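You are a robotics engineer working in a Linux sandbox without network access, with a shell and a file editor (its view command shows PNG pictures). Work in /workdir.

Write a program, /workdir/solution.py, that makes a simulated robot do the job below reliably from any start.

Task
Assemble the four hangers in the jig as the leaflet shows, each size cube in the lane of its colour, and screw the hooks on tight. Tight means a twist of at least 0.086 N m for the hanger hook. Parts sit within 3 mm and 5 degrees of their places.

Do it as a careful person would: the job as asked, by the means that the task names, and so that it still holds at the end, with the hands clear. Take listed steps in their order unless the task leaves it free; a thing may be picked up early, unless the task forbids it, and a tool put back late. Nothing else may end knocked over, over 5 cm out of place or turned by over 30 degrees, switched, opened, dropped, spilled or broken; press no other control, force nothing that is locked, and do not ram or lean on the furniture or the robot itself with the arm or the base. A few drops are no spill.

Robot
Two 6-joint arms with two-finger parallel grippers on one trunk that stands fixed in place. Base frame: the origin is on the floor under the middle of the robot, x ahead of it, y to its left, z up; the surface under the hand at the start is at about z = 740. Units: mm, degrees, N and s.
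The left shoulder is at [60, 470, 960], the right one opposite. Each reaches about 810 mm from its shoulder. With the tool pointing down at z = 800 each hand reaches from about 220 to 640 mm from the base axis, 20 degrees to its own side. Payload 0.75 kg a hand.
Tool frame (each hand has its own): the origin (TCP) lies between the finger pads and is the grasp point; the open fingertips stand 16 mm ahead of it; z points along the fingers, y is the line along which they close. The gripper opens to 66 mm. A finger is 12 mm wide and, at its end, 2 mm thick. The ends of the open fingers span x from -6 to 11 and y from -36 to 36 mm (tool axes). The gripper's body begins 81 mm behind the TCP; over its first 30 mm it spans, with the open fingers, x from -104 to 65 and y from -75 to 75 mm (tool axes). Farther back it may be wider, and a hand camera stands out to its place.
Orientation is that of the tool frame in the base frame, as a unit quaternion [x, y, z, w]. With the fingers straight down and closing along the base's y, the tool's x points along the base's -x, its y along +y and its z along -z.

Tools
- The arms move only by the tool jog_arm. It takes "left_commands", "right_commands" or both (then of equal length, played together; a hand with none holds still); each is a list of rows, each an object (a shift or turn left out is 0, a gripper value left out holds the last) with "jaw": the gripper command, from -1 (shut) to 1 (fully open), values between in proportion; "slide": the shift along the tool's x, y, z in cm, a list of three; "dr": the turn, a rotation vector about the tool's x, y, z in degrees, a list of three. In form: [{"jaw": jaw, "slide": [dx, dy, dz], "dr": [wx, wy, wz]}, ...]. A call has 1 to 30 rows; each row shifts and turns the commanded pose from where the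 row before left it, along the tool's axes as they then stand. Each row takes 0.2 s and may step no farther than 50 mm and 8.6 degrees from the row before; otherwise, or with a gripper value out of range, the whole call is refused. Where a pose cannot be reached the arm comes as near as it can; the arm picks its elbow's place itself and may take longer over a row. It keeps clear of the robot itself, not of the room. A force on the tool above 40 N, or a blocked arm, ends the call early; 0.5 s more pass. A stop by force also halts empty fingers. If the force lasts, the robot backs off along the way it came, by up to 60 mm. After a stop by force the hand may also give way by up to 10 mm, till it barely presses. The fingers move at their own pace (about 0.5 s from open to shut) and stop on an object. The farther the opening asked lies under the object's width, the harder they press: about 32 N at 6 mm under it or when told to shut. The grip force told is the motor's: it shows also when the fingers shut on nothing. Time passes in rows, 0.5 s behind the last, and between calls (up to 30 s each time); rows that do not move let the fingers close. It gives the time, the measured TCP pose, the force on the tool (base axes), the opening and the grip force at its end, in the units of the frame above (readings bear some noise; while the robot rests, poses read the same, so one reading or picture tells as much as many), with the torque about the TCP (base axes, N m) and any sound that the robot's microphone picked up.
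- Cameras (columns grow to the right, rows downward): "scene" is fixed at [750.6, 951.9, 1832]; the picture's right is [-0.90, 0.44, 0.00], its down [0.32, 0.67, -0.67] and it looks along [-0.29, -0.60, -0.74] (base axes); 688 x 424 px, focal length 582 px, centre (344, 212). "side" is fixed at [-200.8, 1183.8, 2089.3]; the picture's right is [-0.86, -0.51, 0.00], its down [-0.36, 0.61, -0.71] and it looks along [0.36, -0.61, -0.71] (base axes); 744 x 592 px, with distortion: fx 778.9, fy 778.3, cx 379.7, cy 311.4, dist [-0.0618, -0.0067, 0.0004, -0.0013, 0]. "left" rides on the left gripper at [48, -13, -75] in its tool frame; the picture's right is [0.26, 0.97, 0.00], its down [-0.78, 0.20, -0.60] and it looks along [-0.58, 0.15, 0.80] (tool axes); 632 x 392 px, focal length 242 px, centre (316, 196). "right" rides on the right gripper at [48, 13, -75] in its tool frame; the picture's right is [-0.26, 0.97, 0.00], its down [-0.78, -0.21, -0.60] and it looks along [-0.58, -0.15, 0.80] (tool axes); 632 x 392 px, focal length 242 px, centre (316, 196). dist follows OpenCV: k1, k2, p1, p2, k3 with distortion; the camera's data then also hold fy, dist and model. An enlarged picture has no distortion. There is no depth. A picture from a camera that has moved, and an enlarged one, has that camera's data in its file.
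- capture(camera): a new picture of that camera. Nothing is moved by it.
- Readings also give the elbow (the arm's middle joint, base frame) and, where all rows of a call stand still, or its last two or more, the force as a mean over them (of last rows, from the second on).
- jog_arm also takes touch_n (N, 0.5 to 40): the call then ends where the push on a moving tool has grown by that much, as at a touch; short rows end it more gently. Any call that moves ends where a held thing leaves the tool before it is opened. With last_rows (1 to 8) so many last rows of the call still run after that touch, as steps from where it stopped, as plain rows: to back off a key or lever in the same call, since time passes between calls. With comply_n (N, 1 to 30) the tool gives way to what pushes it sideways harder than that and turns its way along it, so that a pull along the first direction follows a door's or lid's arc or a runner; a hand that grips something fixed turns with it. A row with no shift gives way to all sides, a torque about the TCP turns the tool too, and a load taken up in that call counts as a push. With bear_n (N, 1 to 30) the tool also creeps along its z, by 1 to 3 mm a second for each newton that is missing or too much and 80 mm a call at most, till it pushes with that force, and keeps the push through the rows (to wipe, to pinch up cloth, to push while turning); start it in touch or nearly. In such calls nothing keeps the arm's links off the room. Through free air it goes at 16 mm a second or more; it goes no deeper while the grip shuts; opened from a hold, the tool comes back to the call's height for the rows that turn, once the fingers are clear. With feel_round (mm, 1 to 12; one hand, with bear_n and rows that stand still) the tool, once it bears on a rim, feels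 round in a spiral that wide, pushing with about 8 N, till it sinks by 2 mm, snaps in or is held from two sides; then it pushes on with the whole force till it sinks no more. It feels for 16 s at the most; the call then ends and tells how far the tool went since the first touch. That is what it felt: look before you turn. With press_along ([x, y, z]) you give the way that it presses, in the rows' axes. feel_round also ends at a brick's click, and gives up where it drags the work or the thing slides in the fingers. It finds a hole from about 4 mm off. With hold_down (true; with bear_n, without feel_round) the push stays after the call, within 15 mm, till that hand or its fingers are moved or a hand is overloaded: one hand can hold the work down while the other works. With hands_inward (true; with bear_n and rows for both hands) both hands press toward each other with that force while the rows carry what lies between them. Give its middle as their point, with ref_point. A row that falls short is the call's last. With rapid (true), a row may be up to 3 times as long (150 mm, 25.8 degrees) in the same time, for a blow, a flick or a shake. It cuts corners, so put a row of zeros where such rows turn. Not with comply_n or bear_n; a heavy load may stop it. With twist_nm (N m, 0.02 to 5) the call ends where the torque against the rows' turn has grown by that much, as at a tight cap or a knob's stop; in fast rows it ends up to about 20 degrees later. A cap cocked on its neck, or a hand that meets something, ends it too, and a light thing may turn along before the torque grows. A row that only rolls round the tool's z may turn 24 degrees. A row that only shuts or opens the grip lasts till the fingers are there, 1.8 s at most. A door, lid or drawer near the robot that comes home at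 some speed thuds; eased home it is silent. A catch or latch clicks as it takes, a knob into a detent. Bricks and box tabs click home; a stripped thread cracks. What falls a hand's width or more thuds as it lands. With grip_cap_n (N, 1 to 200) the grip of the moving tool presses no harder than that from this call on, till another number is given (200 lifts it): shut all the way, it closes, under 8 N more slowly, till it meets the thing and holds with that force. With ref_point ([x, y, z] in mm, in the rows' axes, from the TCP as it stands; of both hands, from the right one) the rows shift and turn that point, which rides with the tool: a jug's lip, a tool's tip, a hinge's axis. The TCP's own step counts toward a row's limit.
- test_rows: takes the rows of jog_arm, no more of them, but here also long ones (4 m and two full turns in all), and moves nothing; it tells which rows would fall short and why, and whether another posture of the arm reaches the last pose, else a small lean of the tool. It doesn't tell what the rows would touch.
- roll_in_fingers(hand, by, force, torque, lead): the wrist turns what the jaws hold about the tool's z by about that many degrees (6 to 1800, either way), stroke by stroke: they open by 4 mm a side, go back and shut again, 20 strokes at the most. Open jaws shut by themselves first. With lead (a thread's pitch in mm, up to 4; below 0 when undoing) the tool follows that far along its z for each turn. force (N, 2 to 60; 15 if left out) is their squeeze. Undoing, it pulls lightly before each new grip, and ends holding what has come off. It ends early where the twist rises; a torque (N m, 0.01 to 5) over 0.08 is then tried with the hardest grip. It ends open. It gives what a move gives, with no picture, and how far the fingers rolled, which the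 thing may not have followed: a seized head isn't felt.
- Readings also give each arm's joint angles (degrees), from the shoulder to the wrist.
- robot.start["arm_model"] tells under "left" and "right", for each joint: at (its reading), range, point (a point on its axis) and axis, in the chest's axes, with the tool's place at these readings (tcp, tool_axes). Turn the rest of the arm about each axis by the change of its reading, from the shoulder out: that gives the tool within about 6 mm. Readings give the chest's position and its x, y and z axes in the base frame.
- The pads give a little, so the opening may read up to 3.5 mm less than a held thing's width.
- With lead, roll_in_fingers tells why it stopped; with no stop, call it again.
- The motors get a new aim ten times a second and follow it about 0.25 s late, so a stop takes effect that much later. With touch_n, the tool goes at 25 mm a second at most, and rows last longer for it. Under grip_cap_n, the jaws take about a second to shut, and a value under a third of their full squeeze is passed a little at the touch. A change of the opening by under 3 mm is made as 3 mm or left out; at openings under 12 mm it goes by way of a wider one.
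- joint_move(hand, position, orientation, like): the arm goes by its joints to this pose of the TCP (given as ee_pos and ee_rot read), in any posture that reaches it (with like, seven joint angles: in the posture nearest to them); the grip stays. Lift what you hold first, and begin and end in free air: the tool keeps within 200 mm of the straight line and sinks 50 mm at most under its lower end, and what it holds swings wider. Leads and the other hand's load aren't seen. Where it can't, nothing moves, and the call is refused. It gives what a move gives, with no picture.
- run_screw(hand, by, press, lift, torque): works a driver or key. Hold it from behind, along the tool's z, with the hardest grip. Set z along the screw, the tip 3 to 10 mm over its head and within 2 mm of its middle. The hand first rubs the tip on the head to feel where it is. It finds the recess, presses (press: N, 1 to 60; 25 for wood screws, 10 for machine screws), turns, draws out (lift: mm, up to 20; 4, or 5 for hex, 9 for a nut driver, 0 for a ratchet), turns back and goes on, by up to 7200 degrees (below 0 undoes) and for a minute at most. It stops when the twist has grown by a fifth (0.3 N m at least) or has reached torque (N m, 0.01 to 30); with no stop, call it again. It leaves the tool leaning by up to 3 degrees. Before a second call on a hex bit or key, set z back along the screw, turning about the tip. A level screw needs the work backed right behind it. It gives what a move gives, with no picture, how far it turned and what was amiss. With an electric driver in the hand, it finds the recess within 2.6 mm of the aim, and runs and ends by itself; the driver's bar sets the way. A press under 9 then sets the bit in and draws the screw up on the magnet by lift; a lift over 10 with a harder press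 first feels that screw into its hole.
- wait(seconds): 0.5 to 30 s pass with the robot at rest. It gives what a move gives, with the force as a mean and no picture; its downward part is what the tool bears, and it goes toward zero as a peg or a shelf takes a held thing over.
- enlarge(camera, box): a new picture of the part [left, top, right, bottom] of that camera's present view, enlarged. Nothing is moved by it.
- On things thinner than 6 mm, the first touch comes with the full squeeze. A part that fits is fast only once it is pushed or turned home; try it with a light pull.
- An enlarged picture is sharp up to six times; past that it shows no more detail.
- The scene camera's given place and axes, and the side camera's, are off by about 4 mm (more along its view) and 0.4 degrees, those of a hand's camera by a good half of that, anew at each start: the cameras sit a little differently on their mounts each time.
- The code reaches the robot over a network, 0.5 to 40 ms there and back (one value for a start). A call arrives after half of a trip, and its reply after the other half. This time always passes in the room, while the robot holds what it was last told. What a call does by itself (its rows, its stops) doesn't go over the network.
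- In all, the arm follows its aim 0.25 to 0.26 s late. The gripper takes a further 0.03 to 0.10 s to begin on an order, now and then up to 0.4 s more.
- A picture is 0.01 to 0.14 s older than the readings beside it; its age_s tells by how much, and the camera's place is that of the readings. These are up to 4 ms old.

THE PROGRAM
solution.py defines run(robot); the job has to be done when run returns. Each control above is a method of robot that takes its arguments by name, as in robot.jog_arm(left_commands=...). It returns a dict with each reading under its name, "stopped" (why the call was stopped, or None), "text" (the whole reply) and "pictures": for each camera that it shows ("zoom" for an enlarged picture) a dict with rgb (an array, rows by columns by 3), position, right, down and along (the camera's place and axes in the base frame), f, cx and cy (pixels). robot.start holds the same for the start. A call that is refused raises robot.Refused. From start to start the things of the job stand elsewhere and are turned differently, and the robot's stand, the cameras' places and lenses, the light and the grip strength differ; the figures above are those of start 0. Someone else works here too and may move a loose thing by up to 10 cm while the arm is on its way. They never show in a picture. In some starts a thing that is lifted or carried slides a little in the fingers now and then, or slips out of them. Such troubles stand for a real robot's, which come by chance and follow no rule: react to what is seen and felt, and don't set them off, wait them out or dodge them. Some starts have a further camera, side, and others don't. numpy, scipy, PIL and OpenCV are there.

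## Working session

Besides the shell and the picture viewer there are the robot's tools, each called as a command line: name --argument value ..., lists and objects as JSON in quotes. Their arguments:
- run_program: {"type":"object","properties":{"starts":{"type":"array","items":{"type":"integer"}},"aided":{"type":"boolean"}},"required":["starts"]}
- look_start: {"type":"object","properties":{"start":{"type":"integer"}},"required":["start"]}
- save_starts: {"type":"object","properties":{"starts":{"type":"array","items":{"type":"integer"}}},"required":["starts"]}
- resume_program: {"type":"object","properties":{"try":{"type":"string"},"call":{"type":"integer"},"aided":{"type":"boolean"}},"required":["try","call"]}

Start 0 reads:
t: 0.0
left_ee_pos: [333.7, 306.5, 1090.9]
left_ee_rot: [0.001, 1.0, 0.004, -0.004]
left_ft_force: [1.3, -0.6, 0.5]
left_moment: [0.02, -0.02, -0.01]
left_finger_gap: 66.1
left_gripper_force: 0.1
left_joint angles: [30.9, -7.1, 0.0, 92.2, -0.1, 95.6, 30.7]
left_elbow: [79.0, 459.1, 1264.9]
right_ee_pos: [396.4, -600.0, 959.3]
right_ee_rot: [0.001, 1.0, 0.005, -0.014]
right_ft_force: [-0.2, 0.4, -0.5]
right_moment: [-0.05, 0.03, 0.01]
right_finger_gap: 66.1
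right_gripper_force: 0.0
right_joint angles: [-21.1, 4.4, 0.0, 104.2, -0.1, 73.2, -21.0]
right_elbow: [137.1, -500.2, 1254.8]
chest position: [-0.0, -0.1, 960.0]
chest axes: [[1.0, 0.0, 0.0], [0.0, 1.0, 0.0], [0.0, 0.0, 1.0]]
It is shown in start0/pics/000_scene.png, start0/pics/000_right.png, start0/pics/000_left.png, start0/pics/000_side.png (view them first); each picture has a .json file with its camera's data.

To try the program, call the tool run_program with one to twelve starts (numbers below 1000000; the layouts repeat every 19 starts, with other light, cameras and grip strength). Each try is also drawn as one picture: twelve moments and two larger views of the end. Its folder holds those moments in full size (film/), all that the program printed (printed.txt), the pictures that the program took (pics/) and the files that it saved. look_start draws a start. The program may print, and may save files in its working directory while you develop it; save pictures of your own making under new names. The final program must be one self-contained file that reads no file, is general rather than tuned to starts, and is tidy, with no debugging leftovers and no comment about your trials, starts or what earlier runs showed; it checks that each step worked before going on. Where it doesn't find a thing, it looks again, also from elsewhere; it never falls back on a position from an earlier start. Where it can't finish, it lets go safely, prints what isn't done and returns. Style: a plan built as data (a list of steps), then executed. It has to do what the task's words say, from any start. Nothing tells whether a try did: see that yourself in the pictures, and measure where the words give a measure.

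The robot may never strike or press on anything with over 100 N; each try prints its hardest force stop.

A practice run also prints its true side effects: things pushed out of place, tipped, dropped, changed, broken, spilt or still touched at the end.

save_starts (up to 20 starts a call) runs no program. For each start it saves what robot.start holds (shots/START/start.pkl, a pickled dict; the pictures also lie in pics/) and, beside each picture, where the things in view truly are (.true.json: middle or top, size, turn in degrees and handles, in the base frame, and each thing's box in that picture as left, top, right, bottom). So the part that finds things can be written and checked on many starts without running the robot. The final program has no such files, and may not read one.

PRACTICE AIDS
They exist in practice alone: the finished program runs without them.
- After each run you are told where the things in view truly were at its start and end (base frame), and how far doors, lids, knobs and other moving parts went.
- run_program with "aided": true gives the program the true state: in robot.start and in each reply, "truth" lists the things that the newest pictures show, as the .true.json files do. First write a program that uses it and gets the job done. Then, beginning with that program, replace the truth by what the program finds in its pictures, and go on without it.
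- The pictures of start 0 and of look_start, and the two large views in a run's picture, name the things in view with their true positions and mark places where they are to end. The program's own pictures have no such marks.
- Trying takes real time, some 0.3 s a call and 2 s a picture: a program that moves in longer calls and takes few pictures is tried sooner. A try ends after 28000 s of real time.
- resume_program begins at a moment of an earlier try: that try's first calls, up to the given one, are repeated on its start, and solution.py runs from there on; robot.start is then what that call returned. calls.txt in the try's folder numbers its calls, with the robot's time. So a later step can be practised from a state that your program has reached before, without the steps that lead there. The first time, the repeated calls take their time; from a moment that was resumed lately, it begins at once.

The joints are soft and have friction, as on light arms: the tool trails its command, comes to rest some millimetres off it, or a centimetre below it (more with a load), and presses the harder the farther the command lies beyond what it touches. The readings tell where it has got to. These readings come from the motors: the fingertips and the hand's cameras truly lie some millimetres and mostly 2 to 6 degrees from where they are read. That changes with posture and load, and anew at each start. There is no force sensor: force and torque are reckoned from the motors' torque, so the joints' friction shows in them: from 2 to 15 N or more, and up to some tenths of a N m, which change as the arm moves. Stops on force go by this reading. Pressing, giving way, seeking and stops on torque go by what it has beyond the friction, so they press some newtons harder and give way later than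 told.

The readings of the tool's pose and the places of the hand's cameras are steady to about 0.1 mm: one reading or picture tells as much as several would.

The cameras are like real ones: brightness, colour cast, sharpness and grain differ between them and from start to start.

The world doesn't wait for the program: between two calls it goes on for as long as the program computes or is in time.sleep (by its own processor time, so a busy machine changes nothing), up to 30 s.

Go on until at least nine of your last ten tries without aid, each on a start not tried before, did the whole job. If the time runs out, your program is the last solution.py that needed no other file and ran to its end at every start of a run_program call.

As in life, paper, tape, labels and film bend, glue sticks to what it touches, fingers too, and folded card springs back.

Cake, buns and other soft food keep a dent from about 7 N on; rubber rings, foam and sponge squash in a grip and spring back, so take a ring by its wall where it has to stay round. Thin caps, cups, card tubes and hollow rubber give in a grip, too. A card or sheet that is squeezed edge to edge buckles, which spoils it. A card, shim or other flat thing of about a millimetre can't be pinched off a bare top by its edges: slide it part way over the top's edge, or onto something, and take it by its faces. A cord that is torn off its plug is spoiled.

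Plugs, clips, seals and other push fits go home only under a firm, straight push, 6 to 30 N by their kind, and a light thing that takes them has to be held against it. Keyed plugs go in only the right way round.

```bash
cd /workdir; ls -laR . | head -50; cat start0/pics/*.json; nproc; free -g; python3 -V
```

```text
.:
total 16
drwxr-xr-x  4 agent agent 4096 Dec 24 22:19 .
drwxr-xr-x 22 root  root  4096 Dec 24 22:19 ..
drwxr-xr-x  2 agent agent 4096 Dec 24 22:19 pics
drwxr-xr-x  3 agent agent 4096 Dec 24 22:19 start0

./pics:
total 8
drwxr-xr-x 2 agent agent 4096 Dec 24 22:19 .
drwxr-xr-x 4 agent agent 4096 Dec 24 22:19 ..

./start0:
total 12
drwxr-xr-x 3 agent agent 4096 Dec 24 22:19 .
drwxr-xr-x 4 agent agent 4096 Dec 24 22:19 ..
drwxr-xr-x 2 agent agent 4096 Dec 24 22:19 pics

./start0/pics:
total 1636
drwxr-xr-x 2 agent agent   4096 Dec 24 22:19 .
drwxr-xr-x 3 agent agent   4096 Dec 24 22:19 ..
-rw-r--r-- 1 agent agent    195 Jan  1  1970 000_left.json
-rw-r--r-- 1 agent agent 333803 Jan  1  1970 000_left.png
-rw-r--r-- 1 agent agent    197 Jan  1  1970 000_right.json
-rw-r--r-- 1 agent agent 256906 Jan  1  1970 000_right.png
-rw-r--r-- 1 agent agent    195 Jan  1  1970 000_scene.json
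-rw-r--r-- 1 agent agent 419185 Jan  1  1970 000_scene.png
-rw-r--r-- 1 agent agent    279 Jan  1  1970 000_side.json
-rw-r--r-- 1 agent agent 630870 Jan  1  1970 000_side.png
{"position": [286.5, 294.0, 1165.7], "right": [-0.2547, 0.967, 0.0093], "down": [0.7817, 0.2002, 0.5907], "along": [0.5693, 0.1578, -0.8069], "f": 242.0, "cx": 316.0, "cy": 196.0, "age_s": 0.129}{"position": [351.6, -588.9, 1036.2], "right": [0.2575, 0.9662, 0.0024], "down": [0.792, -0.2126, 0.5722], "along": [0.5535, -0.1455, -0.8201], "f": 242.0, "cx": 316.0, "cy": 196.0, "age_s": 0.126}{"position": [750.6, 951.9, 1832.0], "right": [-0.8994, 0.437, 0.0], "down": [0.3239, 0.6666, -0.6714], "along": [-0.2934, -0.6039, -0.7411], "f": 582.5, "cx": 344.0, "cy": 212.0, "age_s": 0.118}{"position": [-200.8, 1183.8, 2089.3], "right": [-0.8603, -0.5099, 0.0], "down": [-0.3609, 0.6089, -0.7064], "along": [0.3602, -0.6077, -0.7078], "f": 778.9, "cx": 379.7, "cy": 311.4, "fy": 778.3, "dist": [-0.0618, -0.0067, 0.0004, -0.0013, 0], "model": "radial", "age_s": 0.105}2
               total        used        free      shared  buff/cache   available
Mem:               3           0           3           0           0           3
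Swap:              0           0           0
Python 3.13.15
```

View /workdir/start0/pics/000_scene.png

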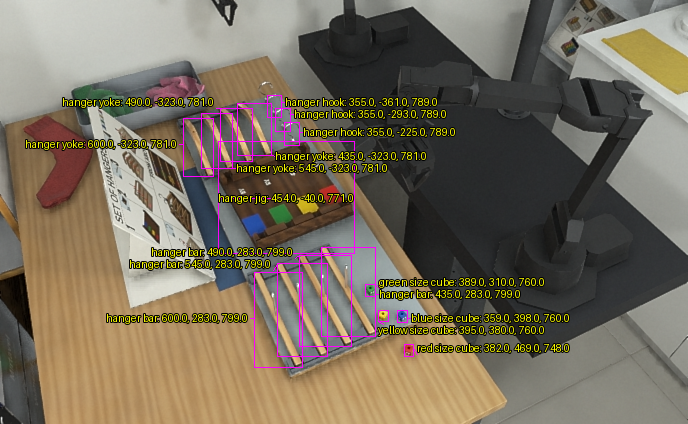

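View /workdir/start0/pics/000_right.png

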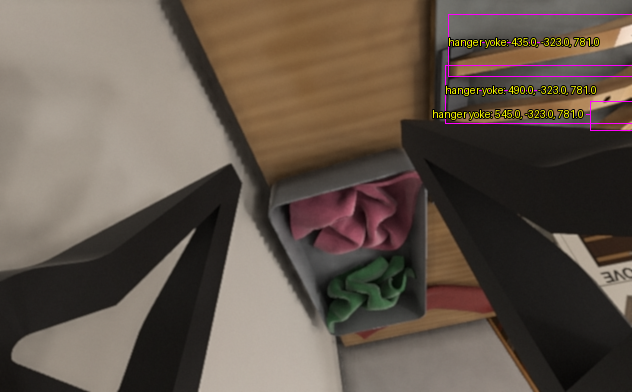

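View /workdir/start0/pics/000_left.png

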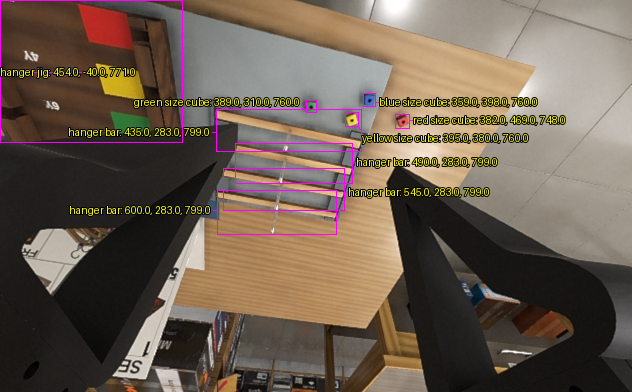

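View /workdir/start0/pics/000_side.png

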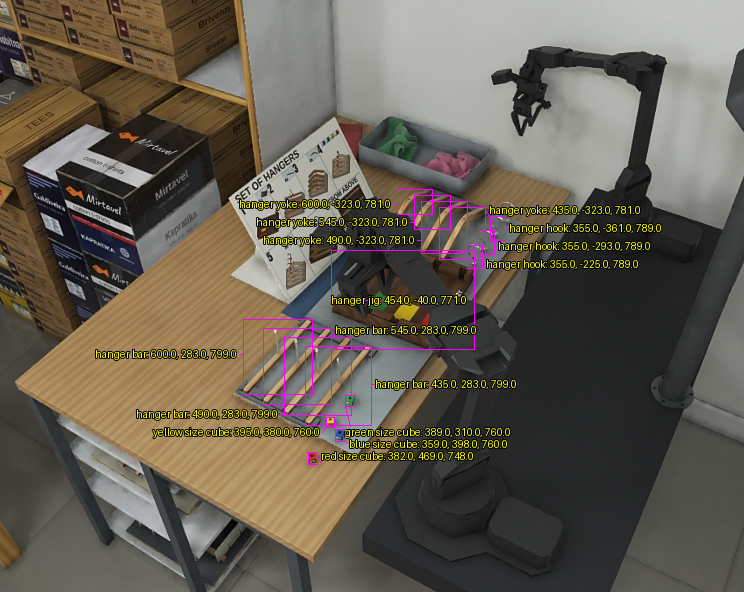

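save_starts --starts '[0,1,2,3,4,5,6,7,8,9,10,11,12,13,14,15,16,17,18]'

```text
shots/0: start.pkl, pics/000_scene.true.json, pics/000_right.true.json, pics/000_left.true.json, pics/000_side.true.json
shots/1: start.pkl, pics/000_scene.true.json, pics/000_right.true.json, pics/000_left.true.json, pics/000_side.true.json
shots/2: start.pkl, pics/000_scene.true.json, pics/000_right.true.json, pics/000_left.true.json, pics/000_side.true.json
shots/3: start.pkl, pics/000_scene.true.json, pics/000_right.true.json, pics/000_left.true.json, pics/000_side.true.json
shots/4: start.pkl, pics/000_scene.true.json, pics/000_right.true.json, pics/000_left.true.json, pics/000_side.true.json
shots/5: start.pkl, pics/000_scene.true.json, pics/000_right.true.json, pics/000_left.true.json, pics/000_side.true.json
shots/6: start.pkl, pics/000_scene.true.json, pics/000_right.true.json, pics/000_left.true.json, pics/000_side.true.json
shots/7: start.pkl, pics/000_scene.true.json, pics/000_right.true.json, pics/000_left.true.json, pics/000_side.true.json
shots/8: start.pkl, pics/000_scene.true.json, pics/000_right.true.json, pics/000_left.true.json, pics/000_side.true.json
shots/9: start.pkl, pics/000_scene.true.json, pics/000_right.true.json, pics/000_left.true.json, pics/000_side.true.json
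shots/10: start.pkl, pics/000_scene.true.json, pics/000_right.true.json, pics/000_left.true.json, pics/000_side.true.json
shots/11: start.pkl, pics/000_scene.true.json, pics/000_right.true.json, pics/000_left.true.json, pics/000_side.true.json
shots/12: start.pkl, pics/000_scene.true.json, pics/000_right.true.json, pics/000_left.true.json, pics/000_side.true.json
shots/13: start.pkl, pics/000_scene.true.json, pics/000_right.true.json, pics/000_left.true.json, pics/000_side.true.json
shots/14: start.pkl, pics/000_scene.true.json, pics/000_right.true.json, pics/000_left.true.json, pics/000_side.true.json
shots/15: start.pkl, pics/000_scene.true.json, pics/000_right.true.json, pics/000_left.true.json, pics/000_side.true.json
shots/16: start.pkl, pics/000_scene.true.json, pics/000_right.true.json, pics/000_left.true.json, pics/000_side.true.json
shots/17: start.pkl, pics/000_scene.true.json, pics/000_right.true.json, pics/000_left.true.json, pics/000_side.true.json
shots/18: start.pkl, pics/000_scene.true.json, pics/000_right.true.json, pics/000_left.true.json, pics/000_side.true.json
```

```bash
cd /workdir; ls -R shots | head -40; cat shots/0/pics/*scene*.true.json
```

```text
shots:
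0
1
10
11
12
13
14
15
16
17
18
2
3
4
5
6
7
8
9

shots/0:
pics
start.pkl

shots/0/pics:
000_left.json
000_left.png
000_left.true.json
000_right.json
000_right.png
000_right.true.json
000_scene.json
000_scene.png
000_scene.true.json
000_side.json
000_side.png
000_side.true.json

shots/1:
{"time_s": 0.0, "things": [{"name": "hanger jig", "centre": [454.0, -40.0, 771.0], "size": [270.0, 256.0, 38.0], "yaw": -88.0, "tilt": 0, "foot_top_z": [752.0, 790.0], "box": [218, 141, 354, 253]}, {"name": "hanger bar", "centre": [435.0, 283.0, 799.0], "size": [250.0, 14.0, 94.0], "yaw": -90.0, "tilt": 0, "foot_top_z": [752.0, 846.0], "box": [321, 247, 375, 336]}, {"name": "hanger yoke", "centre": [435.0, -323.0, 781.0], "size": [250.0, 14.0, 58.0], "yaw": -90.0, "tilt": 0, "foot_top_z": [752.0, 810.0], "box": [237, 103, 271, 155]}, {"name": "red size cube", "centre": [382.0, 469.0, 748.0], "size": [16.0, 16.0, 16.0], "yaw": 131.0, "tilt": 0, "foot_top_z": [740.0, 756.0], "box": [404, 344, 413, 356]}, {"name": "hanger bar", "centre": [490.0, 283.0, 799.0], "size": [250.0, 14.0, 94.0], "yaw": -90.0, "tilt": 0, "foot_top_z": [752.0, 846.0], "box": [299, 255, 351, 346]}, {"name": "hanger yoke", "centre": [490.0, -323.0, 781.0], "size": [250.0, 14.0, 58.0], "yaw": -90.0, "tilt": 0, "foot_top_z": [752.0, 810.0], "box": [220, 108, 252, 161]}, {"name": "yellow size cube", "centre": [395.0, 380.0, 760.0], "size": [16.0, 16.0, 16.0], "yaw": -56.0, "tilt": 0, "foot_top_z": [752.0, 768.0], "box": [378, 310, 388, 321]}, {"name": "hanger bar", "centre": [545.0, 283.0, 799.0], "size": [250.0, 14.0, 94.0], "yaw": -90.0, "tilt": 0, "foot_top_z": [752.0, 846.0], "box": [277, 263, 327, 356]}, {"name": "hanger yoke", "centre": [545.0, -323.0, 781.0], "size": [250.0, 14.0, 58.0], "yaw": -90.0, "tilt": 0, "foot_top_z":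 [752.0, 810.0], "box": [201, 113, 232, 168]}, {"name": "green size cube", "centre": [389.0, 310.0, 760.0], "size": [16.0, 16.0, 16.0], "yaw": -170.0, "tilt": 0, "foot_top_z": [752.0, 768.0], "box": [365, 284, 375, 296]}, {"name": "hanger bar", "centre": [600.0, 283.0, 799.0], "size": [250.0, 14.0, 94.0], "yaw": -90.0, "tilt": 0, "foot_top_z": [752.0, 846.0], "box": [254, 272, 302, 367]}, {"name": "hanger yoke", "centre": [600.0, -323.0, 781.0], "size": [250.0, 14.0, 58.0], "yaw": -90.0, "tilt": 0, "foot_top_z": [752.0, 810.0], "box": [183, 118, 213, 176]}, {"name": "blue size cube", "centre": [359.0, 398.0, 760.0], "size": [16.0, 16.0, 16.0], "yaw": 12.0, "tilt": 0, "foot_top_z": [752.0, 768.0], "box": [397, 310, 407, 322]}, {"name": "hanger hook", "centre": [355.0, -225.0, 789.0], "size": [44.0, 13.0, 75.0], "yaw": 0.0, "tilt": 0, "foot_top_z": [752.0, 827.0], "box": [284, 122, 299, 145]}, {"name": "hanger hook", "centre": [355.0, -293.0, 789.0], "size": [44.0, 13.0, 75.0], "yaw": 0.0, "tilt": 0, "foot_top_z": [752.0, 827.0], "box": [275, 108, 290, 131]}, {"name": "hanger hook", "centre": [355.0, -361.0, 789.0], "size": [44.0, 13.0, 75.0], "yaw": 0.0, "tilt": 0, "foot_top_z": [752.0, 827.0], "box": [267, 95, 281, 117]}]}
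```

```bash
cd /workdir; cat > dump.py <<'E'
import json,pickle,glob
for s in range(19):
    d={}
    for c in ['scene','side','left','right']:
        try: t=json.load(open(f'shots/{s}/pics/000_{c}.true.json'))
        except: continue
        for th in t['things']:
            d[(th['name'],tuple(th['centre']))]=th
    st=pickle.load(open(f'shots/{s}/start.pkl','rb'))
    print('==',s,list(st['pictures'].keys()), st['left_ee_pos'],st['right_ee_pos'], st['chest position'] if 'chest position' in st else '')
    for k in sorted(d):
        th=d[k]; print('   ',th['name'],th['centre'],th['size'],th['yaw'],th['tilt'],th['foot_top_z'], {a:b for a,b in th.items() if a not in('name','centre','size','yaw','tilt','foot_top_z','box')} or '')
st=pickle.load(open(f'shots/0/start.pkl','rb'))
for k,v in st.items():
    if k!='pictures': print(k,v)
for k,v in st['pictures'].items(): print(k,{a:b for a,b in v.items() if a!='rgb'})
E
python3 dump.py | head -130; python3 dump.py | tail -50
```

```text
== 0 ['scene', 'right', 'left', 'side'] [333.7, 306.5, 1090.9] [396.4, -600.0, 959.3] [-0.0, -0.1, 960.0]
    blue size cube [359.0, 398.0, 760.0] [16.0, 16.0, 16.0] 12.0 0 [752.0, 768.0] 
    green size cube [389.0, 310.0, 760.0] [16.0, 16.0, 16.0] -170.0 0 [752.0, 768.0] 
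    hanger bar [435.0, 283.0, 799.0] [250.0, 14.0, 94.0] -90.0 0 [752.0, 846.0] 
    hanger bar [490.0, 283.0, 799.0] [250.0, 14.0, 94.0] -90.0 0 [752.0, 846.0] 
    hanger bar [545.0, 283.0, 799.0] [250.0, 14.0, 94.0] -90.0 0 [752.0, 846.0] 
    hanger bar [600.0, 283.0, 799.0] [250.0, 14.0, 94.0] -90.0 0 [752.0, 846.0] 
    hanger hook [355.0, -361.0, 789.0] [44.0, 13.0, 75.0] 0.0 0 [752.0, 827.0] 
    hanger hook [355.0, -293.0, 789.0] [44.0, 13.0, 75.0] 0.0 0 [752.0, 827.0] 
    hanger hook [355.0, -225.0, 789.0] [44.0, 13.0, 75.0] 0.0 0 [752.0, 827.0] 
    hanger jig [454.0, -40.0, 771.0] [270.0, 256.0, 38.0] -88.0 0 [752.0, 790.0] 
    hanger yoke [435.0, -323.0, 781.0] [250.0, 14.0, 58.0] -90.0 0 [752.0, 810.0] 
    hanger yoke [490.0, -323.0, 781.0] [250.0, 14.0, 58.0] -90.0 0 [752.0, 810.0] 
    hanger yoke [545.0, -323.0, 781.0] [250.0, 14.0, 58.0] -90.0 0 [752.0, 810.0] 
    hanger yoke [600.0, -323.0, 781.0] [250.0, 14.0, 58.0] -90.0 0 [752.0, 810.0] 
    red size cube [382.0, 469.0, 748.0] [16.0, 16.0, 16.0] 131.0 0 [740.0, 756.0] 
    yellow size cube [395.0, 380.0, 760.0] [16.0, 16.0, 16.0] -56.0 0 [752.0, 768.0] 
== 1 ['scene', 'right', 'left', 'side'] [387.5, 382.4, 1075.4] [396.8, -602.0, 1000.1] [0.0, 0.0, 960.2]
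    blue size cube [344.0, 462.0, 748.0] [16.0, 16.0, 16.0] 84.0 0 [740.0, 756.0] 
    green size cube [287.0, 229.0, 760.0] [16.0, 16.0, 16.0] -132.0 0 [752.0, 768.0] 
    hanger bar [385.0, 283.0, 799.0] [250.0, 14.0, 94.0] -90.0 0 [752.0, 846.0] 
    hanger bar [440.0, 283.0, 799.0] [250.0, 14.0, 94.0] -90.0 0 [752.0, 846.0] 
    hanger bar [495.0, 283.0, 799.0] [250.0, 14.0, 94.0] -90.0 0 [752.0, 846.0] 
    hanger bar [550.0, 283.0, 799.0] [250.0, 14.0, 94.0] -90.0 0 [752.0, 846.0] 
    hanger hook [305.0, -361.0, 789.0] [44.0, 13.0, 75.0] 0.0 0 [752.0, 827.0] 
    hanger hook [305.0, -293.0, 789.0] [44.0, 13.0, 75.0] 0.0 0 [752.0, 827.0] 
    hanger hook [305.0, -225.0, 789.0] [44.0, 13.0, 75.0] 0.0 0 [752.0, 827.0] 
    hanger jig [415.0, -20.0, 771.0] [270.0, 256.0, 38.0] -90.0 0 [752.0, 790.0] 
    hanger yoke [385.0, -323.0, 781.0] [250.0, 14.0, 58.0] -90.0 0 [752.0, 810.0] 
    hanger yoke [440.0, -323.0, 781.0] [250.0, 14.0, 58.0] -90.0 0 [752.0, 810.0] 
    hanger yoke [495.0, -323.0, 781.0] [250.0, 14.0, 58.0] -90.0 0 [752.0, 810.0] 
    hanger yoke [550.0, -323.0, 781.0] [250.0, 14.0, 58.0] -90.0 0 [752.0, 810.0] 
    red size cube [341.0, 361.0, 760.0] [16.0, 16.0, 16.0] -84.0 0 [752.0, 768.0] 
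    yellow size cube [326.0, 310.0, 760.0] [16.0, 16.0, 16.0] -126.0 0 [752.0, 768.0] 
== 2 ['scene', 'right', 'left', 'side'] [342.7, 365.0, 1009.3] [350.7, -24.8, 967.7] [-0.0, 0.1, 959.8]
    blue size cube [375.0, 300.0, 760.0] [16.0, 16.0, 16.0] -79.0 0 [752.0, 768.0] 
    green size cube [310.0, 394.0, 760.0] [16.0, 16.0, 16.0] -144.0 0 [752.0, 768.0] 
    hanger bar [435.0, 283.0, 799.0] [250.0, 14.0, 94.0] -90.0 0 [752.0, 846.0] 
    hanger bar [490.0, 283.0, 799.0] [250.0, 14.0, 94.0] -90.0 0 [752.0, 846.0] 
    hanger bar [545.0, 283.0, 799.0] [250.0, 14.0, 94.0] -90.0 0 [752.0, 846.0] 
    hanger bar [600.0, 283.0, 799.0] [250.0, 14.0, 94.0] -90.0 0 [752.0, 846.0] 
    hanger hook [355.0, -361.0, 789.0] [44.0, 13.0, 75.0] 0.0 0 [752.0, 827.0] 
    hanger hook [355.0, -293.0, 789.0] [44.0, 13.0, 75.0] 0.0 0 [752.0, 827.0] 
    hanger hook [355.0, -225.0, 789.0] [44.0, 13.0, 75.0] 0.0 0 [752.0, 827.0] 
    hanger jig [479.0, -53.0, 771.0] [270.0, 256.0, 38.0] 180.0 0 [752.0, 790.0] 
    hanger yoke [435.0, -323.0, 781.0] [250.0, 14.0, 58.0] -90.0 0 [752.0, 810.0] 
    hanger yoke [490.0, -323.0, 781.0] [250.0, 14.0, 58.0] -90.0 0 [752.0, 810.0] 
    hanger yoke [545.0, -323.0, 781.0] [250.0, 14.0, 58.0] -90.0 0 [752.0, 810.0] 
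    hanger yoke [600.0, -323.0, 781.0] [250.0, 14.0, 58.0] -90.0 0 [752.0, 810.0] 
    red size cube [343.0, 449.0, 748.0] [16.0, 16.0, 16.0] -108.0 0 [740.0, 756.0] 
    yellow size cube [421.0, 435.0, 748.0] [16.0, 16.0, 16.0] 122.0 0 [740.0, 756.0] 
== 3 ['scene', 'right', 'left', 'side'] [379.9, 374.3, 1084.9] [351.9, -14.3, 965.8] [0.1, 0.0, 959.8]
    blue size cube [281.0, 396.0, 748.0] [16.0, 16.0, 16.0] 84.0 90 [740.0, 756.0] 
    green size cube [287.0, 287.0, 748.0] [16.0, 16.0, 16.0] 88.0 90 [740.0, 756.0] 
    hanger bar [435.0, 283.0, 799.0] [250.0, 14.0, 94.0] -90.0 0 [752.0, 846.0] 
    hanger bar [490.0, 283.0, 799.0] [250.0, 14.0, 94.0] -90.0 0 [752.0, 846.0] 
    hanger bar [545.0, 283.0, 799.0] [250.0, 14.0, 94.0] -90.0 0 [752.0, 846.0] 
    hanger bar [600.0, 283.0, 799.0] [250.0, 14.0, 94.0] -90.0 0 [752.0, 846.0] 
    hanger hook [355.0, -361.0, 789.0] [44.0, 13.0, 75.0] 0.0 0 [752.0, 827.0] 
    hanger hook [355.0, -293.0, 789.0] [44.0, 13.0, 75.0] 0.0 0 [752.0, 827.0] 
    hanger hook [355.0, -225.0, 789.0] [44.0, 13.0, 75.0] 0.0 0 [752.0, 827.0] 
    hanger jig [465.0, -20.0, 771.0] [270.0, 256.0, 38.0] -90.0 0 [752.0, 790.0] 
    hanger yoke [435.0, -323.0, 781.0] [250.0, 14.0, 58.0] -90.0 0 [752.0, 810.0] 
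    hanger yoke [490.0, -323.0, 781.0] [250.0, 14.0, 58.0] -90.0 0 [752.0, 810.0] 
    hanger yoke [545.0, -323.0, 781.0] [250.0, 14.0, 58.0] -90.0 0 [752.0, 810.0] 
    hanger yoke [600.0, -323.0, 781.0] [250.0, 14.0, 58.0] -90.0 0 [752.0, 810.0] 
    red size cube [299.0, 451.0, 748.0] [16.0, 16.0, 16.0] -131.0 0 [740.0, 756.0] 
    yellow size cube [356.0, 475.0, 748.0] [16.0, 16.0, 16.0] -117.0 0 [740.0, 756.0] 
== 4 ['scene', 'right', 'left', 'side'] [394.8, 262.4, 1019.9] [344.2, -73.3, 1017.7] [0.1, -0.1, 960.0]
    blue size cube [286.0, 239.0, 748.0] [16.0, 16.0, 16.0] 41.0 0 [740.0, 756.0] 
    green size cube [404.0, 174.0, 760.0] [16.0, 16.0, 16.0] -29.0 0 [752.0, 768.0] 
    hanger bar [435.0, 283.0, 799.0] [250.0, 14.0, 94.0] -90.0 0 [752.0, 846.0] 
    hanger bar [490.0, 283.0, 799.0] [250.0, 14.0, 94.0] -90.0 0 [752.0, 846.0] 
    hanger bar [545.0, 283.0, 799.0] [250.0, 14.0, 94.0] -90.0 0 [752.0, 846.0] 
    hanger bar [600.0, 283.0, 799.0] [250.0, 14.0, 94.0] -90.0 0 [752.0, 846.0] 
    hanger hook [355.0, -361.0, 789.0] [44.0, 13.0, 75.0] 0.0 0 [752.0, 827.0] 
    hanger hook [355.0, -293.0, 789.0] [44.0, 13.0, 75.0] 0.0 0 [752.0, 827.0] 
    hanger hook [355.0, -225.0, 789.0] [44.0, 13.0, 75.0] 0.0 0 [752.0, 827.0] 
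    hanger jig [465.0, -20.0, 771.0] [270.0, 256.0, 38.0] -90.0 0 [752.0, 790.0] 
    hanger yoke [435.0, -323.0, 781.0] [250.0, 14.0, 58.0] -90.0 0 [752.0, 810.0] 
    hanger yoke [490.0, -323.0, 781.0] [250.0, 14.0, 58.0] -90.0 0 [752.0, 810.0] 
    hanger yoke [545.0, -323.0, 781.0] [250.0, 14.0, 58.0] -90.0 0 [752.0, 810.0] 
    hanger yoke [600.0, -323.0, 781.0] [250.0, 14.0, 58.0] -90.0 0 [752.0, 810.0] 
    red size cube [371.0, 465.0, 748.0] [16.0, 16.0, 16.0] 127.0 0 [740.0, 756.0] 
    yellow size cube [379.0, 268.0, 760.0] [16.0, 16.0, 16.0] 72.0 0 [752.0, 768.0] 
== 5 ['scene', 'right', 'left', 'side'] [390.7, 274.5, 1077.3] [347.1, -60.0, 967.8] [-0.0, -0.0, 959.9]
    blue size cube [602.0, 283.0, 748.0] [16.0, 16.0, 16.0] 113.0 90 [740.0, 756.0] 
    green size cube [349.0, 184.0, 760.0] [16.0, 16.0, 16.0] -86.0 0 [752.0, 768.0] 
    hanger bar [385.0, 233.0, 799.0] [250.0, 14.0, 94.0] -90.0 0 [752.0, 846.0] 
    hanger bar [440.0, 233.0, 799.0] [250.0, 14.0, 94.0] -90.0 0 [752.0, 846.0] 
    hanger bar [495.0, 233.0, 799.0] [250.0, 14.0, 94.0] -90.0 0 [752.0, 846.0] 
    hanger bar [550.0, 233.0, 799.0] [250.0, 14.0, 94.0] -90.0 0 [752.0, 846.0] 
    hanger hook [305.0, -411.0, 789.0] [44.0, 13.0, 75.0] 0.0 0 [752.0, 827.0] 
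    hanger hook [305.0, -343.0, 789.0] [44.0, 13.0, 75.0] 0.0 0 [752.0, 827.0] 
    hanger hook [305.0, -275.0, 789.0] [44.0, 13.0, 75.0] 0.0 0 [752.0, 827.0] 
    hanger jig [379.0, -47.0, 771.0] [270.0, 256.0, 38.0] 5.0 0 [752.0, 790.0] 
    hanger yoke [385.0, -373.0, 781.0] [250.0, 14.0, 58.0] -90.0 0 [752.0, 810.0] 
    hanger yoke [440.0, -373.0, 781.0] [250.0, 14.0, 58.0] -90.0 0 [752.0, 810.0] 
    hanger yoke [495.0, -373.0, 781.0] [250.0, 14.0, 58.0] -90.0 0 [752.0, 810.0] 
    hanger yoke [550.0, -373.0, 781.0] [250.0, 14.0, 58.0] -90.0 0 [752.0, 810.0] 
    red size cube [619.0, 189.0, 748.0] [16.0, 16.0, 16.0] -161.0 0 [740.0, 756.0] 
    yellow size cube [256.0, 364.0, 760.0] [16.0, 16.0, 16.0] -108.0 0 [752.0, 768.0] 
== 6 ['scene', 'right', 'left', 'side'] [358.5, 358.0, 1002.6] [305.0, -573.3, 1031.5] [-0.1, -0.0, 960.2]
    blue size cube [330.0, 400.0, 748.0] [16.0, 16.0, 16.0] 116.0 90 [740.0, 756.0] 
    green size cube [444.0, 405.0, 760.0] [16.0, 16.0, 16.0] -109.0 0 [752.0, 768.0] 
    hanger bar [485.0, 333.0, 799.0] [250.0, 14.0, 94.0] -90.0 0 [752.0, 846.0] 
    hanger bar [540.0, 333.0, 799.0] [250.0, 14.0, 94.0] -90.0 0 [752.0, 846.0] 
    hanger bar [595.0, 333.0, 799.0] [250.0, 14.0, 94.0] -90.0 0 [752.0, 846.0] 
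    hanger bar [650.0, 333.0, 799.0] [250.0, 14.0, 94.0] -90.0 0 [752.0, 846.0] 
    hanger hook [405.0, -311.0, 789.0] [44.0, 13.0, 75.0] 0.0 0 [752.0, 827.0] 
    hanger hook [405.0, -243.0, 789.0] [44.0, 13.0, 75.0] 0.0 0 [752.0, 827.0] 
    hanger hook [405.0, -175.0, 789.0] [44.0, 13.0, 75.0] 0.0 0 [752.0, 827.0] 
    hanger jig [515.0, 30.0, 771.0] [270.0, 256.0, 38.0] -90.0 0 [752.0, 790.0] 
    hanger yoke [485.0, -273.0, 781.0] [250.0, 14.0, 58.0] -90.0 0 [752.0, 810.0] 
    hanger yoke [540.0, -273.0, 781.0] [250.0, 14.0, 58.0] -90.0 0 [752.0, 810.0] 
    hanger yoke [595.0, -273.0, 781.0] [250.0, 14.0, 58.0] -90.0 0 [752.0, 810.0] 
    hanger yoke [650.0, -273.0, 781.0] [250.0, 14.0, 58.0] -90.0 0 [752.0, 810.0] 
    red size cube [699.0, 358.0, 748.0] [16.0, 16.0, 16.0] -51.0 90 [740.0, 756.0] 
    yellow size cube [361.0, 262.0, 760.0] [16.0, 16.0, 16.0] 76.0 0 [752.0, 768.0] 
== 7 ['scene', 'right', 'left', 'side'] [415.8, 298.1, 1005.4] [350.9, -36.4, 1015.2] [0.1, 0.1, 959.9]
    blue size cube [237.0, 162.0, 748.0] [16.0, 16.0, 16.0] 9.0 0 [740.0, 756.0] 
    green size cube [353.0, 234.0, 760.0] [16.0, 16.0, 16.0] 39.0 0 [752.0, 768.0] 
    hanger bar [385.0, 233.0, 799.0] [250.0, 14.0, 94.0] -90.0 0 [752.0, 846.0] 
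    hanger bar [440.0, 233.0, 799.0] [250.0, 14.0, 94.0] -90.0 0 [752.0, 846.0] 
    hanger bar [495.0, 233.0, 799.0] [250.0, 14.0, 94.0] -90.0 0 [752.0, 846.0] 
    hanger bar [550.0, 233.0, 799.0] [250.0, 14.0, 94.0] -90.0 0 [752.0, 846.0] 
    hanger hook [305.0, -411.0, 789.0] [44.0, 13.0, 75.0] 0.0 0 [752.0, 827.0] 
    hanger hook [305.0, -343.0, 789.0] [44.0, 13.0, 75.0] 0.0 0 [752.0, 827.0] 
    hanger hook [305.0, -275.0, 789.0] [44.0, 13.0, 75.0] 0.0 0 [752.0, 827.0] 
    hanger jig [415.0, -70.0, 771.0] [270.0, 256.0, 38.0] -90.0 0 [752.0, 790.0] 
    hanger yoke [435.0, -273.0, 781.0] [250.0, 14.0, 58.0] -90.0 0 [752.0, 810.0] 
    hanger yoke [490.0, -273.0, 781.0] [250.0, 14.0, 58.0] -90.0 0 [752.0, 810.0] 
    hanger yoke [545.0, -273.0, 781.0] [250.0, 14.0, 58.0] -90.0 0 [752.0, 810.0] 
    hanger yoke [600.0, -273.0, 781.0] [250.0, 14.0, 58.0] -90.0 0 [752.0, 810.0] 
    red size cube [650.0, 391.0, 748.0] [16.0, 16.0, 16.0] -63.0 90 [740.0, 756.0] 
    yellow size cube [373.0, 515.0, 748.0] [16.0, 16.0, 16.0] -175.0 0 [740.0, 756.0] 
stopped None
text t: 0.0
left_ee_pos: [333.7, 306.5, 1090.9]
left_ee_rot: [0.001, 1.0, 0.004, -0.004]
left_ft_force: [1.3, -0.6, 0.5]
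left_moment: [0.02, -0.02, -0.01]
left_finger_gap: 66.1
left_gripper_force: 0.1
left_joint angles: [30.9, -7.1, 0.0, 92.2, -0.1, 95.6, 30.7]
left_elbow: [79.0, 459.1, 1264.9]
right_ee_pos: [396.4, -600.0, 959.3]
right_ee_rot: [0.001, 1.0, 0.005, -0.014]
right_ft_force: [-0.2, 0.4, -0.5]
right_moment: [-0.05, 0.03, 0.01]
right_finger_gap: 66.1
right_gripper_force: 0.0
right_joint angles: [-21.1, 4.4, 0.0, 104.2, -0.1, 73.2, -21.0]
right_elbow: [137.1, -500.2, 1254.8]
chest position: [-0.0, -0.1, 960.0]
chest axes: [[1.0, 0.0, 0.0], [0.0, 1.0, 0.0], [0.0, 0.0, 1.0]]
t 0.0
left_ee_pos [333.7, 306.5, 1090.9]
left_ee_rot [0.001, 1.0, 0.004, -0.004]
left_ft_force [1.3, -0.6, 0.5]
left_moment [0.02, -0.02, -0.01]
left_finger_gap 66.1
left_gripper_force 0.1
left_joint angles [30.9, -7.1, 0.0, 92.2, -0.1, 95.6, 30.7]
left_elbow [79.0, 459.1, 1264.9]
right_ee_pos [396.4, -600.0, 959.3]
right_ee_rot [0.001, 1.0, 0.005, -0.014]
right_ft_force [-0.2, 0.4, -0.5]
right_moment [-0.05, 0.03, 0.01]
right_finger_gap 66.1
right_gripper_force 0.0
right_joint angles [-21.1, 4.4, 0.0, 104.2, -0.1, 73.2, -21.0]
right_elbow [137.1, -500.2, 1254.8]
chest position [-0.0, -0.1, 960.0]
chest axes [[1.0, 0.0, 0.0], [0.0, 1.0, 0.0], [0.0, 0.0, 1.0]]
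arm_model {'left': {'at': [30.91, -7.05, 0.0, 92.17, -0.08, 95.59, 30.74], 'range': [[-175.0, 175.0], [-104.0, 70.0], [0.0, 0.0], [2.0, 178.0], [-175.0, 175.0], [-105.0, 126.0], [-175.0, 175.0]], 'point': [[60.0, 470.0, -48.0], [60.0, 470.0, 0.0], [60.0, 470.0, 0.0], [79.1, 458.6, 305.0], [250.1, 356.2, 322.1], [335.6, 305.0, 330.6], [334.6, 305.8, 225.8]], 'axis': [[0.0, 0.0, -1.0], [0.5136, 0.858, 0.0], [0.0, 0.0, 0.0], [0.5136, 0.858, 0.0], [-0.8549, 0.5118, -0.0851], [0.5135, 0.8581, 0.0014], [0.0098, -0.0075, 0.9999]], 'slides': [False, False, False, False, False, False, False], 'tcp': [333.7, 306.5, 130.9], 'tool_axes': [[-1.0, 0.002, 0.009], [0.002, 1.0, 0.0074], [-0.009, 0.0075, -0.9999]]}, 'right': {'at': [-21.1, 4.36, 0.0, 104.22, -0.05, 73.16, -21.01], 'range': [[-175.0, 175.0], [-104.0, 70.0], [0.0, 0.0], [2.0, 178.0], [-175.0, 175.0], [-105.0, 126.0], [-175.0, 175.0]], 'point': [[60.0, -470.0, -48.1], [60.0, -470.0, 0.0], [60.0, -470.0, 0.0], [136.7, -499.6, 294.6], [313.5, -567.8, 230.9], [402.0, -602.0, 199.1], [399.0, -600.9, 94.4]], 'axis': [[0.0, 0.0, 1.0], [0.3601, 0.9329, 0.0], [0.0, 0.0, 0.0], [0.3601, 0.9329, 0.0], [0.8843, -0.3413, -0.3185], [0.3598, 0.933, -0.0009], [-0.0286, 0.0101, -0.9995]], 'slides': [False, False, False, False, False, False, False], 'tcp': [396.3, -600.0, -0.6], 'tool_axes': [[-0.9996, 0.002, 0.0278], [0.0023, 0.9999, 0.01], [-0.0278, 0.0101, -0.9996]]}}
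scene {'position': array([ 750.6,  951.9, 1832. ]), 'right': array([-0.8994,  0.437 ,  0.    ]), 'down': array([ 0.3239,  0.6666, -0.6714]), 'along': array([-0.2934, -0.6039, -0.7411]), 'f': 582.5, 'cx': 344.0, 'cy': 212.0, 'age_s': 0.118}
right {'position': array([ 351.6, -588.9, 1036.2]), 'right': array([0.2575, 0.9662, 0.0024]), 'down': array([ 0.792 , -0.2126,  0.5722]), 'along': array([ 0.5535, -0.1455, -0.8201]), 'f': 242.0, 'cx': 316.0, 'cy': 196.0, 'age_s': 0.126}
left {'position': array([ 286.5,  294. , 1165.7]), 'right': array([-0.2547,  0.967 ,  0.0093]), 'down': array([0.7817, 0.2002, 0.5907]), 'along': array([ 0.5693,  0.1578, -0.8069]), 'f': 242.0, 'cx': 316.0, 'cy': 196.0, 'age_s': 0.129}
side {'position': array([-200.8, 1183.8, 2089.3]), 'right': array([-0.8603, -0.5099,  0.    ]), 'down': array([-0.3609,  0.6089, -0.7064]), 'along': array([ 0.3602, -0.6077, -0.7078]), 'f': 778.9, 'cx': 379.7, 'cy': 311.4, 'fy': 778.3, 'dist': array([-0.0618, -0.0067,  0.0004, -0.0013,  0.    ]), 'model': 'radial', 'age_s': 0.105}Traceback (most recent call last):
  File "/workdir/dump.py", line 12, in <module>
    th=d[k]; print('   ',th['name'],th['centre'],th['size'],th['yaw'],th['tilt'],th['foot_top_z'], {a:b for a,b in th.items() if a not in('name','centre','size','yaw','tilt','foot_top_z','box')} or '')
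             ~~~~~^^^^^^^^^^^^^^^^^^^^^^^^^^^^^^^^^^^^^^^^^^^^^^^^^^^^^^^^^^^^^^^^^^^^^^^^^^^^^^^^^^^^^^^^^^^^^^^^^^^^^^^^^^^^^^^^^^^^^^^^^^^^^^^^^^^^^^^^^^^^^^^^^^^^^^^^^^^^^^^^^^^^^^^^^^^^^^^^^^^^^^^
BrokenPipeError: [Errno 32] Broken pipe
```

```bash
cd /workdir; python3 -c "
from PIL import Image
ims=[Image.open(f'shots/{s}/pics/000_scene.png').convert('RGB') for s in range(19)]
print([i.size for i in ims])
for k in range(0,19,6):
    W=Image.new('RGB',(688*2,424*3))
    for j,i in enumerate(ims[k:k+6]): W.paste(i,((j%2)*688,(j//2)*424))
    W.save(f'/tmp/m{k}.png')
"
```

```text
[(688, 424), (688, 424), (688, 424), (688, 424), (688, 424), (688, 424), (688, 424), (688, 424), (688, 424), (688, 424), (688, 424), (688, 424), (688, 424), (688, 424), (688, 424), (688, 424), (688, 424), (688, 424), (688, 424)]
```

```bash
cd /workdir; python3 dump.py > /tmp/dump.txt; sed -n 137,325p /tmp/dump.txt | cut -c1-130 | sed 's/\.0//g' | grep -v -E "bar \[(4[4-9]|5|6)|yoke \[(4[4-9]|5|6)" 
```

```text
== 8 ['scene', 'right', 'left', 'side'] [348.5, 406.3, 1080.5] [403.6, -579.7, 959.7] [-0.1, -0, 960.1]
    blue size cube [268, 451, 748] [16, 16, 16] 24 0 [740, 756] 
    green size cube [347, 183, 760] [16, 16, 16] -109 0 [752, 768] 
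    hanger bar [385, 283, 799] [250, 14, 94] -90 0 [752, 846] 
    hanger hook [305, -361, 789] [44, 13, 75] 0 0 [752, 827] 
    hanger hook [305, -293, 789] [44, 13, 75] 0 0 [752, 827] 
    hanger hook [305, -225, 789] [44, 13, 75] 0 0 [752, 827] 
    hanger jig [415, -20, 771] [270, 256, 38] -90 0 [752, 790] 
    hanger yoke [385, -323, 781] [250, 14, 58] -90 0 [752, 810] 
    red size cube [308, 448, 748] [16, 16, 16] 65 0 [740, 756] 
    yellow size cube [352, 453, 748] [16, 16, 16] -138 0 [740, 756] 
== 9 ['scene', 'right', 'left', 'side'] [424.5, 304.2, 1051] [270.6, -99.2, 1064.5] [0.2, -0, 959.9]
    blue size cube [342, 310, 760] [16, 16, 16] 0 0 [752, 768] 
    green size cube [310, 246, 760] [16, 16, 16] 64 0 [752, 768] 
    hanger bar [385, 183, 799] [250, 14, 94] -90 0 [752, 846] 
    hanger hook [305, -461, 789] [44, 13, 75] 0 0 [752, 827] 
    hanger hook [305, -393, 789] [44, 13, 75] 0 0 [752, 827] 
    hanger hook [305, -325, 789] [44, 13, 75] 0 0 [752, 827] 
    hanger jig [416, -103, 771] [270, 256, 38] 97 0 [752, 790] 
    hanger yoke [385, -423, 781] [250, 14, 58] -90 0 [752, 810] 
    red size cube [283, 182, 760] [16, 16, 16] 127 0 [752, 768] 
    yellow size cube [265, 245, 760] [16, 16, 16] 110 0 [752, 768] 
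== 10 ['scene', 'right', 'left', 'side'] [344.9, 303.3, 991.8] [281.1, -61.5, 1053.3] [-0.1, -0, 960]
    blue size cube [658, 354, 748] [16, 16, 16] 120 0 [740, 756] 
    green size cube [347, 418, 760] [16, 16, 16] 177 0 [752, 768] 
    hanger bar [435, 283, 799] [250, 14, 94] -90 0 [752, 846] 
    hanger hook [355, -361, 789] [44, 13, 75] 0 0 [752, 827] 
    hanger hook [355, -293, 789] [44, 13, 75] 0 0 [752, 827] 
    hanger hook [355, -225, 789] [44, 13, 75] 0 0 [752, 827] 
    hanger jig [465, -20, 771] [270, 256, 38] -90 0 [752, 790] 
    hanger yoke [435, -323, 781] [250, 14, 58] -90 0 [752, 810] 
    red size cube [686, 261, 748] [16, 16, 16] 39 0 [740, 756] 
    yellow size cube [384, 248, 760] [16, 16, 16] 169 0 [752, 768] 
== 11 ['scene', 'right', 'left', 'side'] [376.1, 370.5, 1017.1] [351.9, -24.9, 998.9] [0.2, 0.1, 960.2]
    blue size cube [313, 279, 760] [16, 16, 16] 8 0 [752, 768] 
    green size cube [372, 448, 748] [16, 16, 16] 163 0 [740, 756] 
    hanger bar [435, 283, 799] [250, 14, 94] -90 0 [752, 846] 
    hanger hook [355, -361, 789] [44, 13, 75] 0 0 [752, 827] 
    hanger hook [355, -293, 789] [44, 13, 75] 0 0 [752, 827] 
    hanger hook [355, -225, 789] [44, 13, 75] 0 0 [752, 827] 
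    hanger jig [465, -20, 771] [270, 256, 38] -90 0 [752, 790] 
    hanger yoke [435, -323, 781] [250, 14, 58] -90 0 [752, 810] 
    red size cube [310, 180, 760] [16, 16, 16] -45 0 [752, 768] 
    yellow size cube [329, 325, 760] [16, 16, 16] -43 0 [752, 768] 
== 12 ['scene', 'right', 'left', 'side'] [410, 344.7, 1050.3] [350.4, -33.3, 989.4] [0, 0.1, 959.9]
    blue size cube [328, 378, 760] [16, 16, 16] -112 0 [752, 768] 
    green size cube [642, 305, 748] [16, 16, 16] 90 0 [740, 756] 
    hanger bar [385, 333, 799] [250, 14, 94] -90 0 [752, 846] 
    hanger hook [305, -311, 789] [44, 13, 75] 0 0 [752, 827] 
    hanger hook [305, -243, 789] [44, 13, 75] 0 0 [752, 827] 
    hanger hook [305, -175, 789] [44, 13, 75] 0 0 [752, 827] 
    hanger jig [415, 30, 771] [270, 256, 38] -90 0 [752, 790] 
    hanger yoke [385, -273, 781] [250, 14, 58] -90 0 [752, 810] 
    red size cube [608, 376, 748] [16, 16, 16] -35 0 [740, 756] 
    yellow size cube [234, 322, 748] [16, 16, 16] 94 90 [740, 756] 
== 13 ['scene', 'right', 'left', 'side'] [341.2, 310.6, 1029.5] [349, -45.5, 966.6] [0.1, 0.3, 959.9]
    blue size cube [409, 427, 748] [16, 16, 16] -164 0 [740, 756] 
    green size cube [361, 338, 760] [16, 16, 16] 83 0 [752, 768] 
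    hanger hook [405, -411, 789] [44, 13, 75] 0 0 [752, 827] 
    hanger hook [405, -343, 789] [44, 13, 75] 0 0 [752, 827] 
    hanger hook [405, -275, 789] [44, 13, 75] 0 0 [752, 827] 
    hanger jig [515, -70, 771] [270, 256, 38] -90 0 [752, 790] 
    red size cube [391, 325, 760] [16, 16, 16] -179 0 [752, 768] 
    yellow size cube [374, 188, 760] [16, 16, 16] 113 0 [752, 768] 
== 14 ['scene', 'right', 'left', 'side'] [346.3, 289.1, 1000.8] [338.7, -96.7, 1015.9] [0.3, 0, 960]
    blue size cube [604, 254, 748] [16, 16, 16] -112 0 [740, 756] 
    green size cube [236, 162, 748] [16, 16, 16] 30 90 [740, 756] 
    hanger bar [385, 183, 799] [250, 14, 94] -90 0 [752, 846] 
    hanger hook [305, -461, 789] [44, 13, 75] 0 0 [752, 827] 
    hanger hook [305, -393, 789] [44, 13, 75] 0 0 [752, 827] 
    hanger hook [305, -325, 789] [44, 13, 75] 0 0 [752, 827] 
    hanger jig [426, -94, 771] [270, 256, 38] 90 0 [752, 790] 
    hanger yoke [385, -423, 781] [250, 14, 58] -90 0 [752, 810] 
    red size cube [264, 369, 748] [16, 16, 16] -176 0 [740, 756] 
    yellow size cube [338, 335, 748] [16, 16, 16] -160 0 [740, 756] 
== 15 ['scene', 'right', 'left', 'side'] [381.6, 340.6, 991.1] [349, -44.9, 966.6] [-0, -0.1, 959.9]
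    blue size cube [322, 174, 760] [16, 16, 16] 28 0 [752, 768] 
    green size cube [386, 376, 760] [16, 16, 16] -6 0 [752, 768] 
    hanger bar [435, 283, 799] [250, 14, 94] -90 0 [752, 846] 
    hanger hook [355, -361, 789] [44, 13, 75] 0 0 [752, 827] 
    hanger hook [355, -293, 789] [44, 13, 75] 0 0 [752, 827] 
    hanger hook [355, -225, 789] [44, 13, 75] 0 0 [752, 827] 
    hanger jig [465, -20, 771] [270, 256, 38] -90 0 [752, 790] 
    hanger yoke [435, -323, 781] [250, 14, 58] -90 0 [752, 810] 
    red size cube [361, 175, 760] [16, 16, 16] -149 0 [752, 768] 
    yellow size cube [403, 326, 760] [16, 16, 16] 68 0 [752, 768] 
== 16 ['scene', 'right', 'left', 'side'] [340.3, 242.2, 1035.4] [343.1, -79.4, 1022.2] [-0, -0, 960.1]
    blue size cube [440, 351, 748] [16, 16, 16] 39 0 [740, 756] 
    green size cube [296, 336, 748] [16, 16, 16] -2 0 [740, 756] 
    hanger bar [435, 183, 799] [250, 14, 94] -90 0 [752, 846] 
    hanger hook [355, -461, 789] [44, 13, 75] 0 0 [752, 827] 
    hanger hook [355, -393, 789] [44, 13, 75] 0 0 [752, 827] 
    hanger hook [355, -325, 789] [44, 13, 75] 0 0 [752, 827] 
    hanger jig [465, -120, 771] [270, 256, 38] -90 0 [752, 790] 
    hanger yoke [435, -423, 781] [250, 14, 58] -90 0 [752, 810] 
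    red size cube [340, 196, 760] [16, 16, 16] 165 0 [752, 768] 
    yellow size cube [354, 357, 748] [16, 16, 16] -156 0 [740, 756] 
== 17 ['scene', 'right', 'left', 'side'] [425.5, 359.4, 1013.2] [348.7, -44.4, 966.8] [0.1, -0, 960]
    blue size cube [323, 339, 760] [16, 16, 16] -70 0 [752, 768] 
    green size cube [647, 311, 748] [16, 16, 16] 160 0 [740, 756] 
    hanger bar [435, 283, 799] [250, 14, 94] -90 0 [752, 846] 
    hanger hook [355, -361, 789] [44, 13, 75] 0 0 [752, 827] 
    hanger hook [355, -293, 789] [44, 13, 75] 0 0 [752, 827] 
    hanger hook [355, -225, 789] [44, 13, 75] 0 0 [752, 827] 
    hanger jig [465, -20, 771] [270, 256, 38] -90 0 [752, 790] 
    hanger yoke [435, -323, 781] [250, 14, 58] -90 0 [752, 810] 
    red size cube [322, 214, 760] [16, 16, 16] 51 0 [752, 768] 
    yellow size cube [404, 282, 760] [16, 16, 16] -121 0 [752, 768] 
== 18 ['scene', 'right', 'left', 'side'] [340.3, 353.4, 1094.2] [349.9, -33.1, 967.4] [0, -0, 960]
    blue size cube [641, 324, 748] [16, 16, 16] 52 0 [740, 756] 
    green size cube [394, 453, 760] [16, 16, 16] -111 0 [752, 768] 
    hanger bar [435, 333, 799] [250, 14, 94] -90 0 [752, 846] 
    hanger hook [355, -311, 789] [44, 13, 75] 0 0 [752, 827] 
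    hanger hook [355, -243, 789] [44, 13, 75] 0 0 [752, 827] 
    hanger hook [355, -175, 789] [44, 13, 75] 0 0 [752, 827] 
    hanger jig [516, 33, 771] [270, 256, 38] -91 0 [752, 790] 
    hanger yoke [435, -273, 781] [250, 14, 58] -90 0 [752, 810] 
    red size cube [650, 391, 748] [16, 16, 16] -63 90 [740, 756] 
    yellow size cube [373, 515, 748] [16, 16, 16] -175 0 [740, 756] 
stopped None
text t: 0
```

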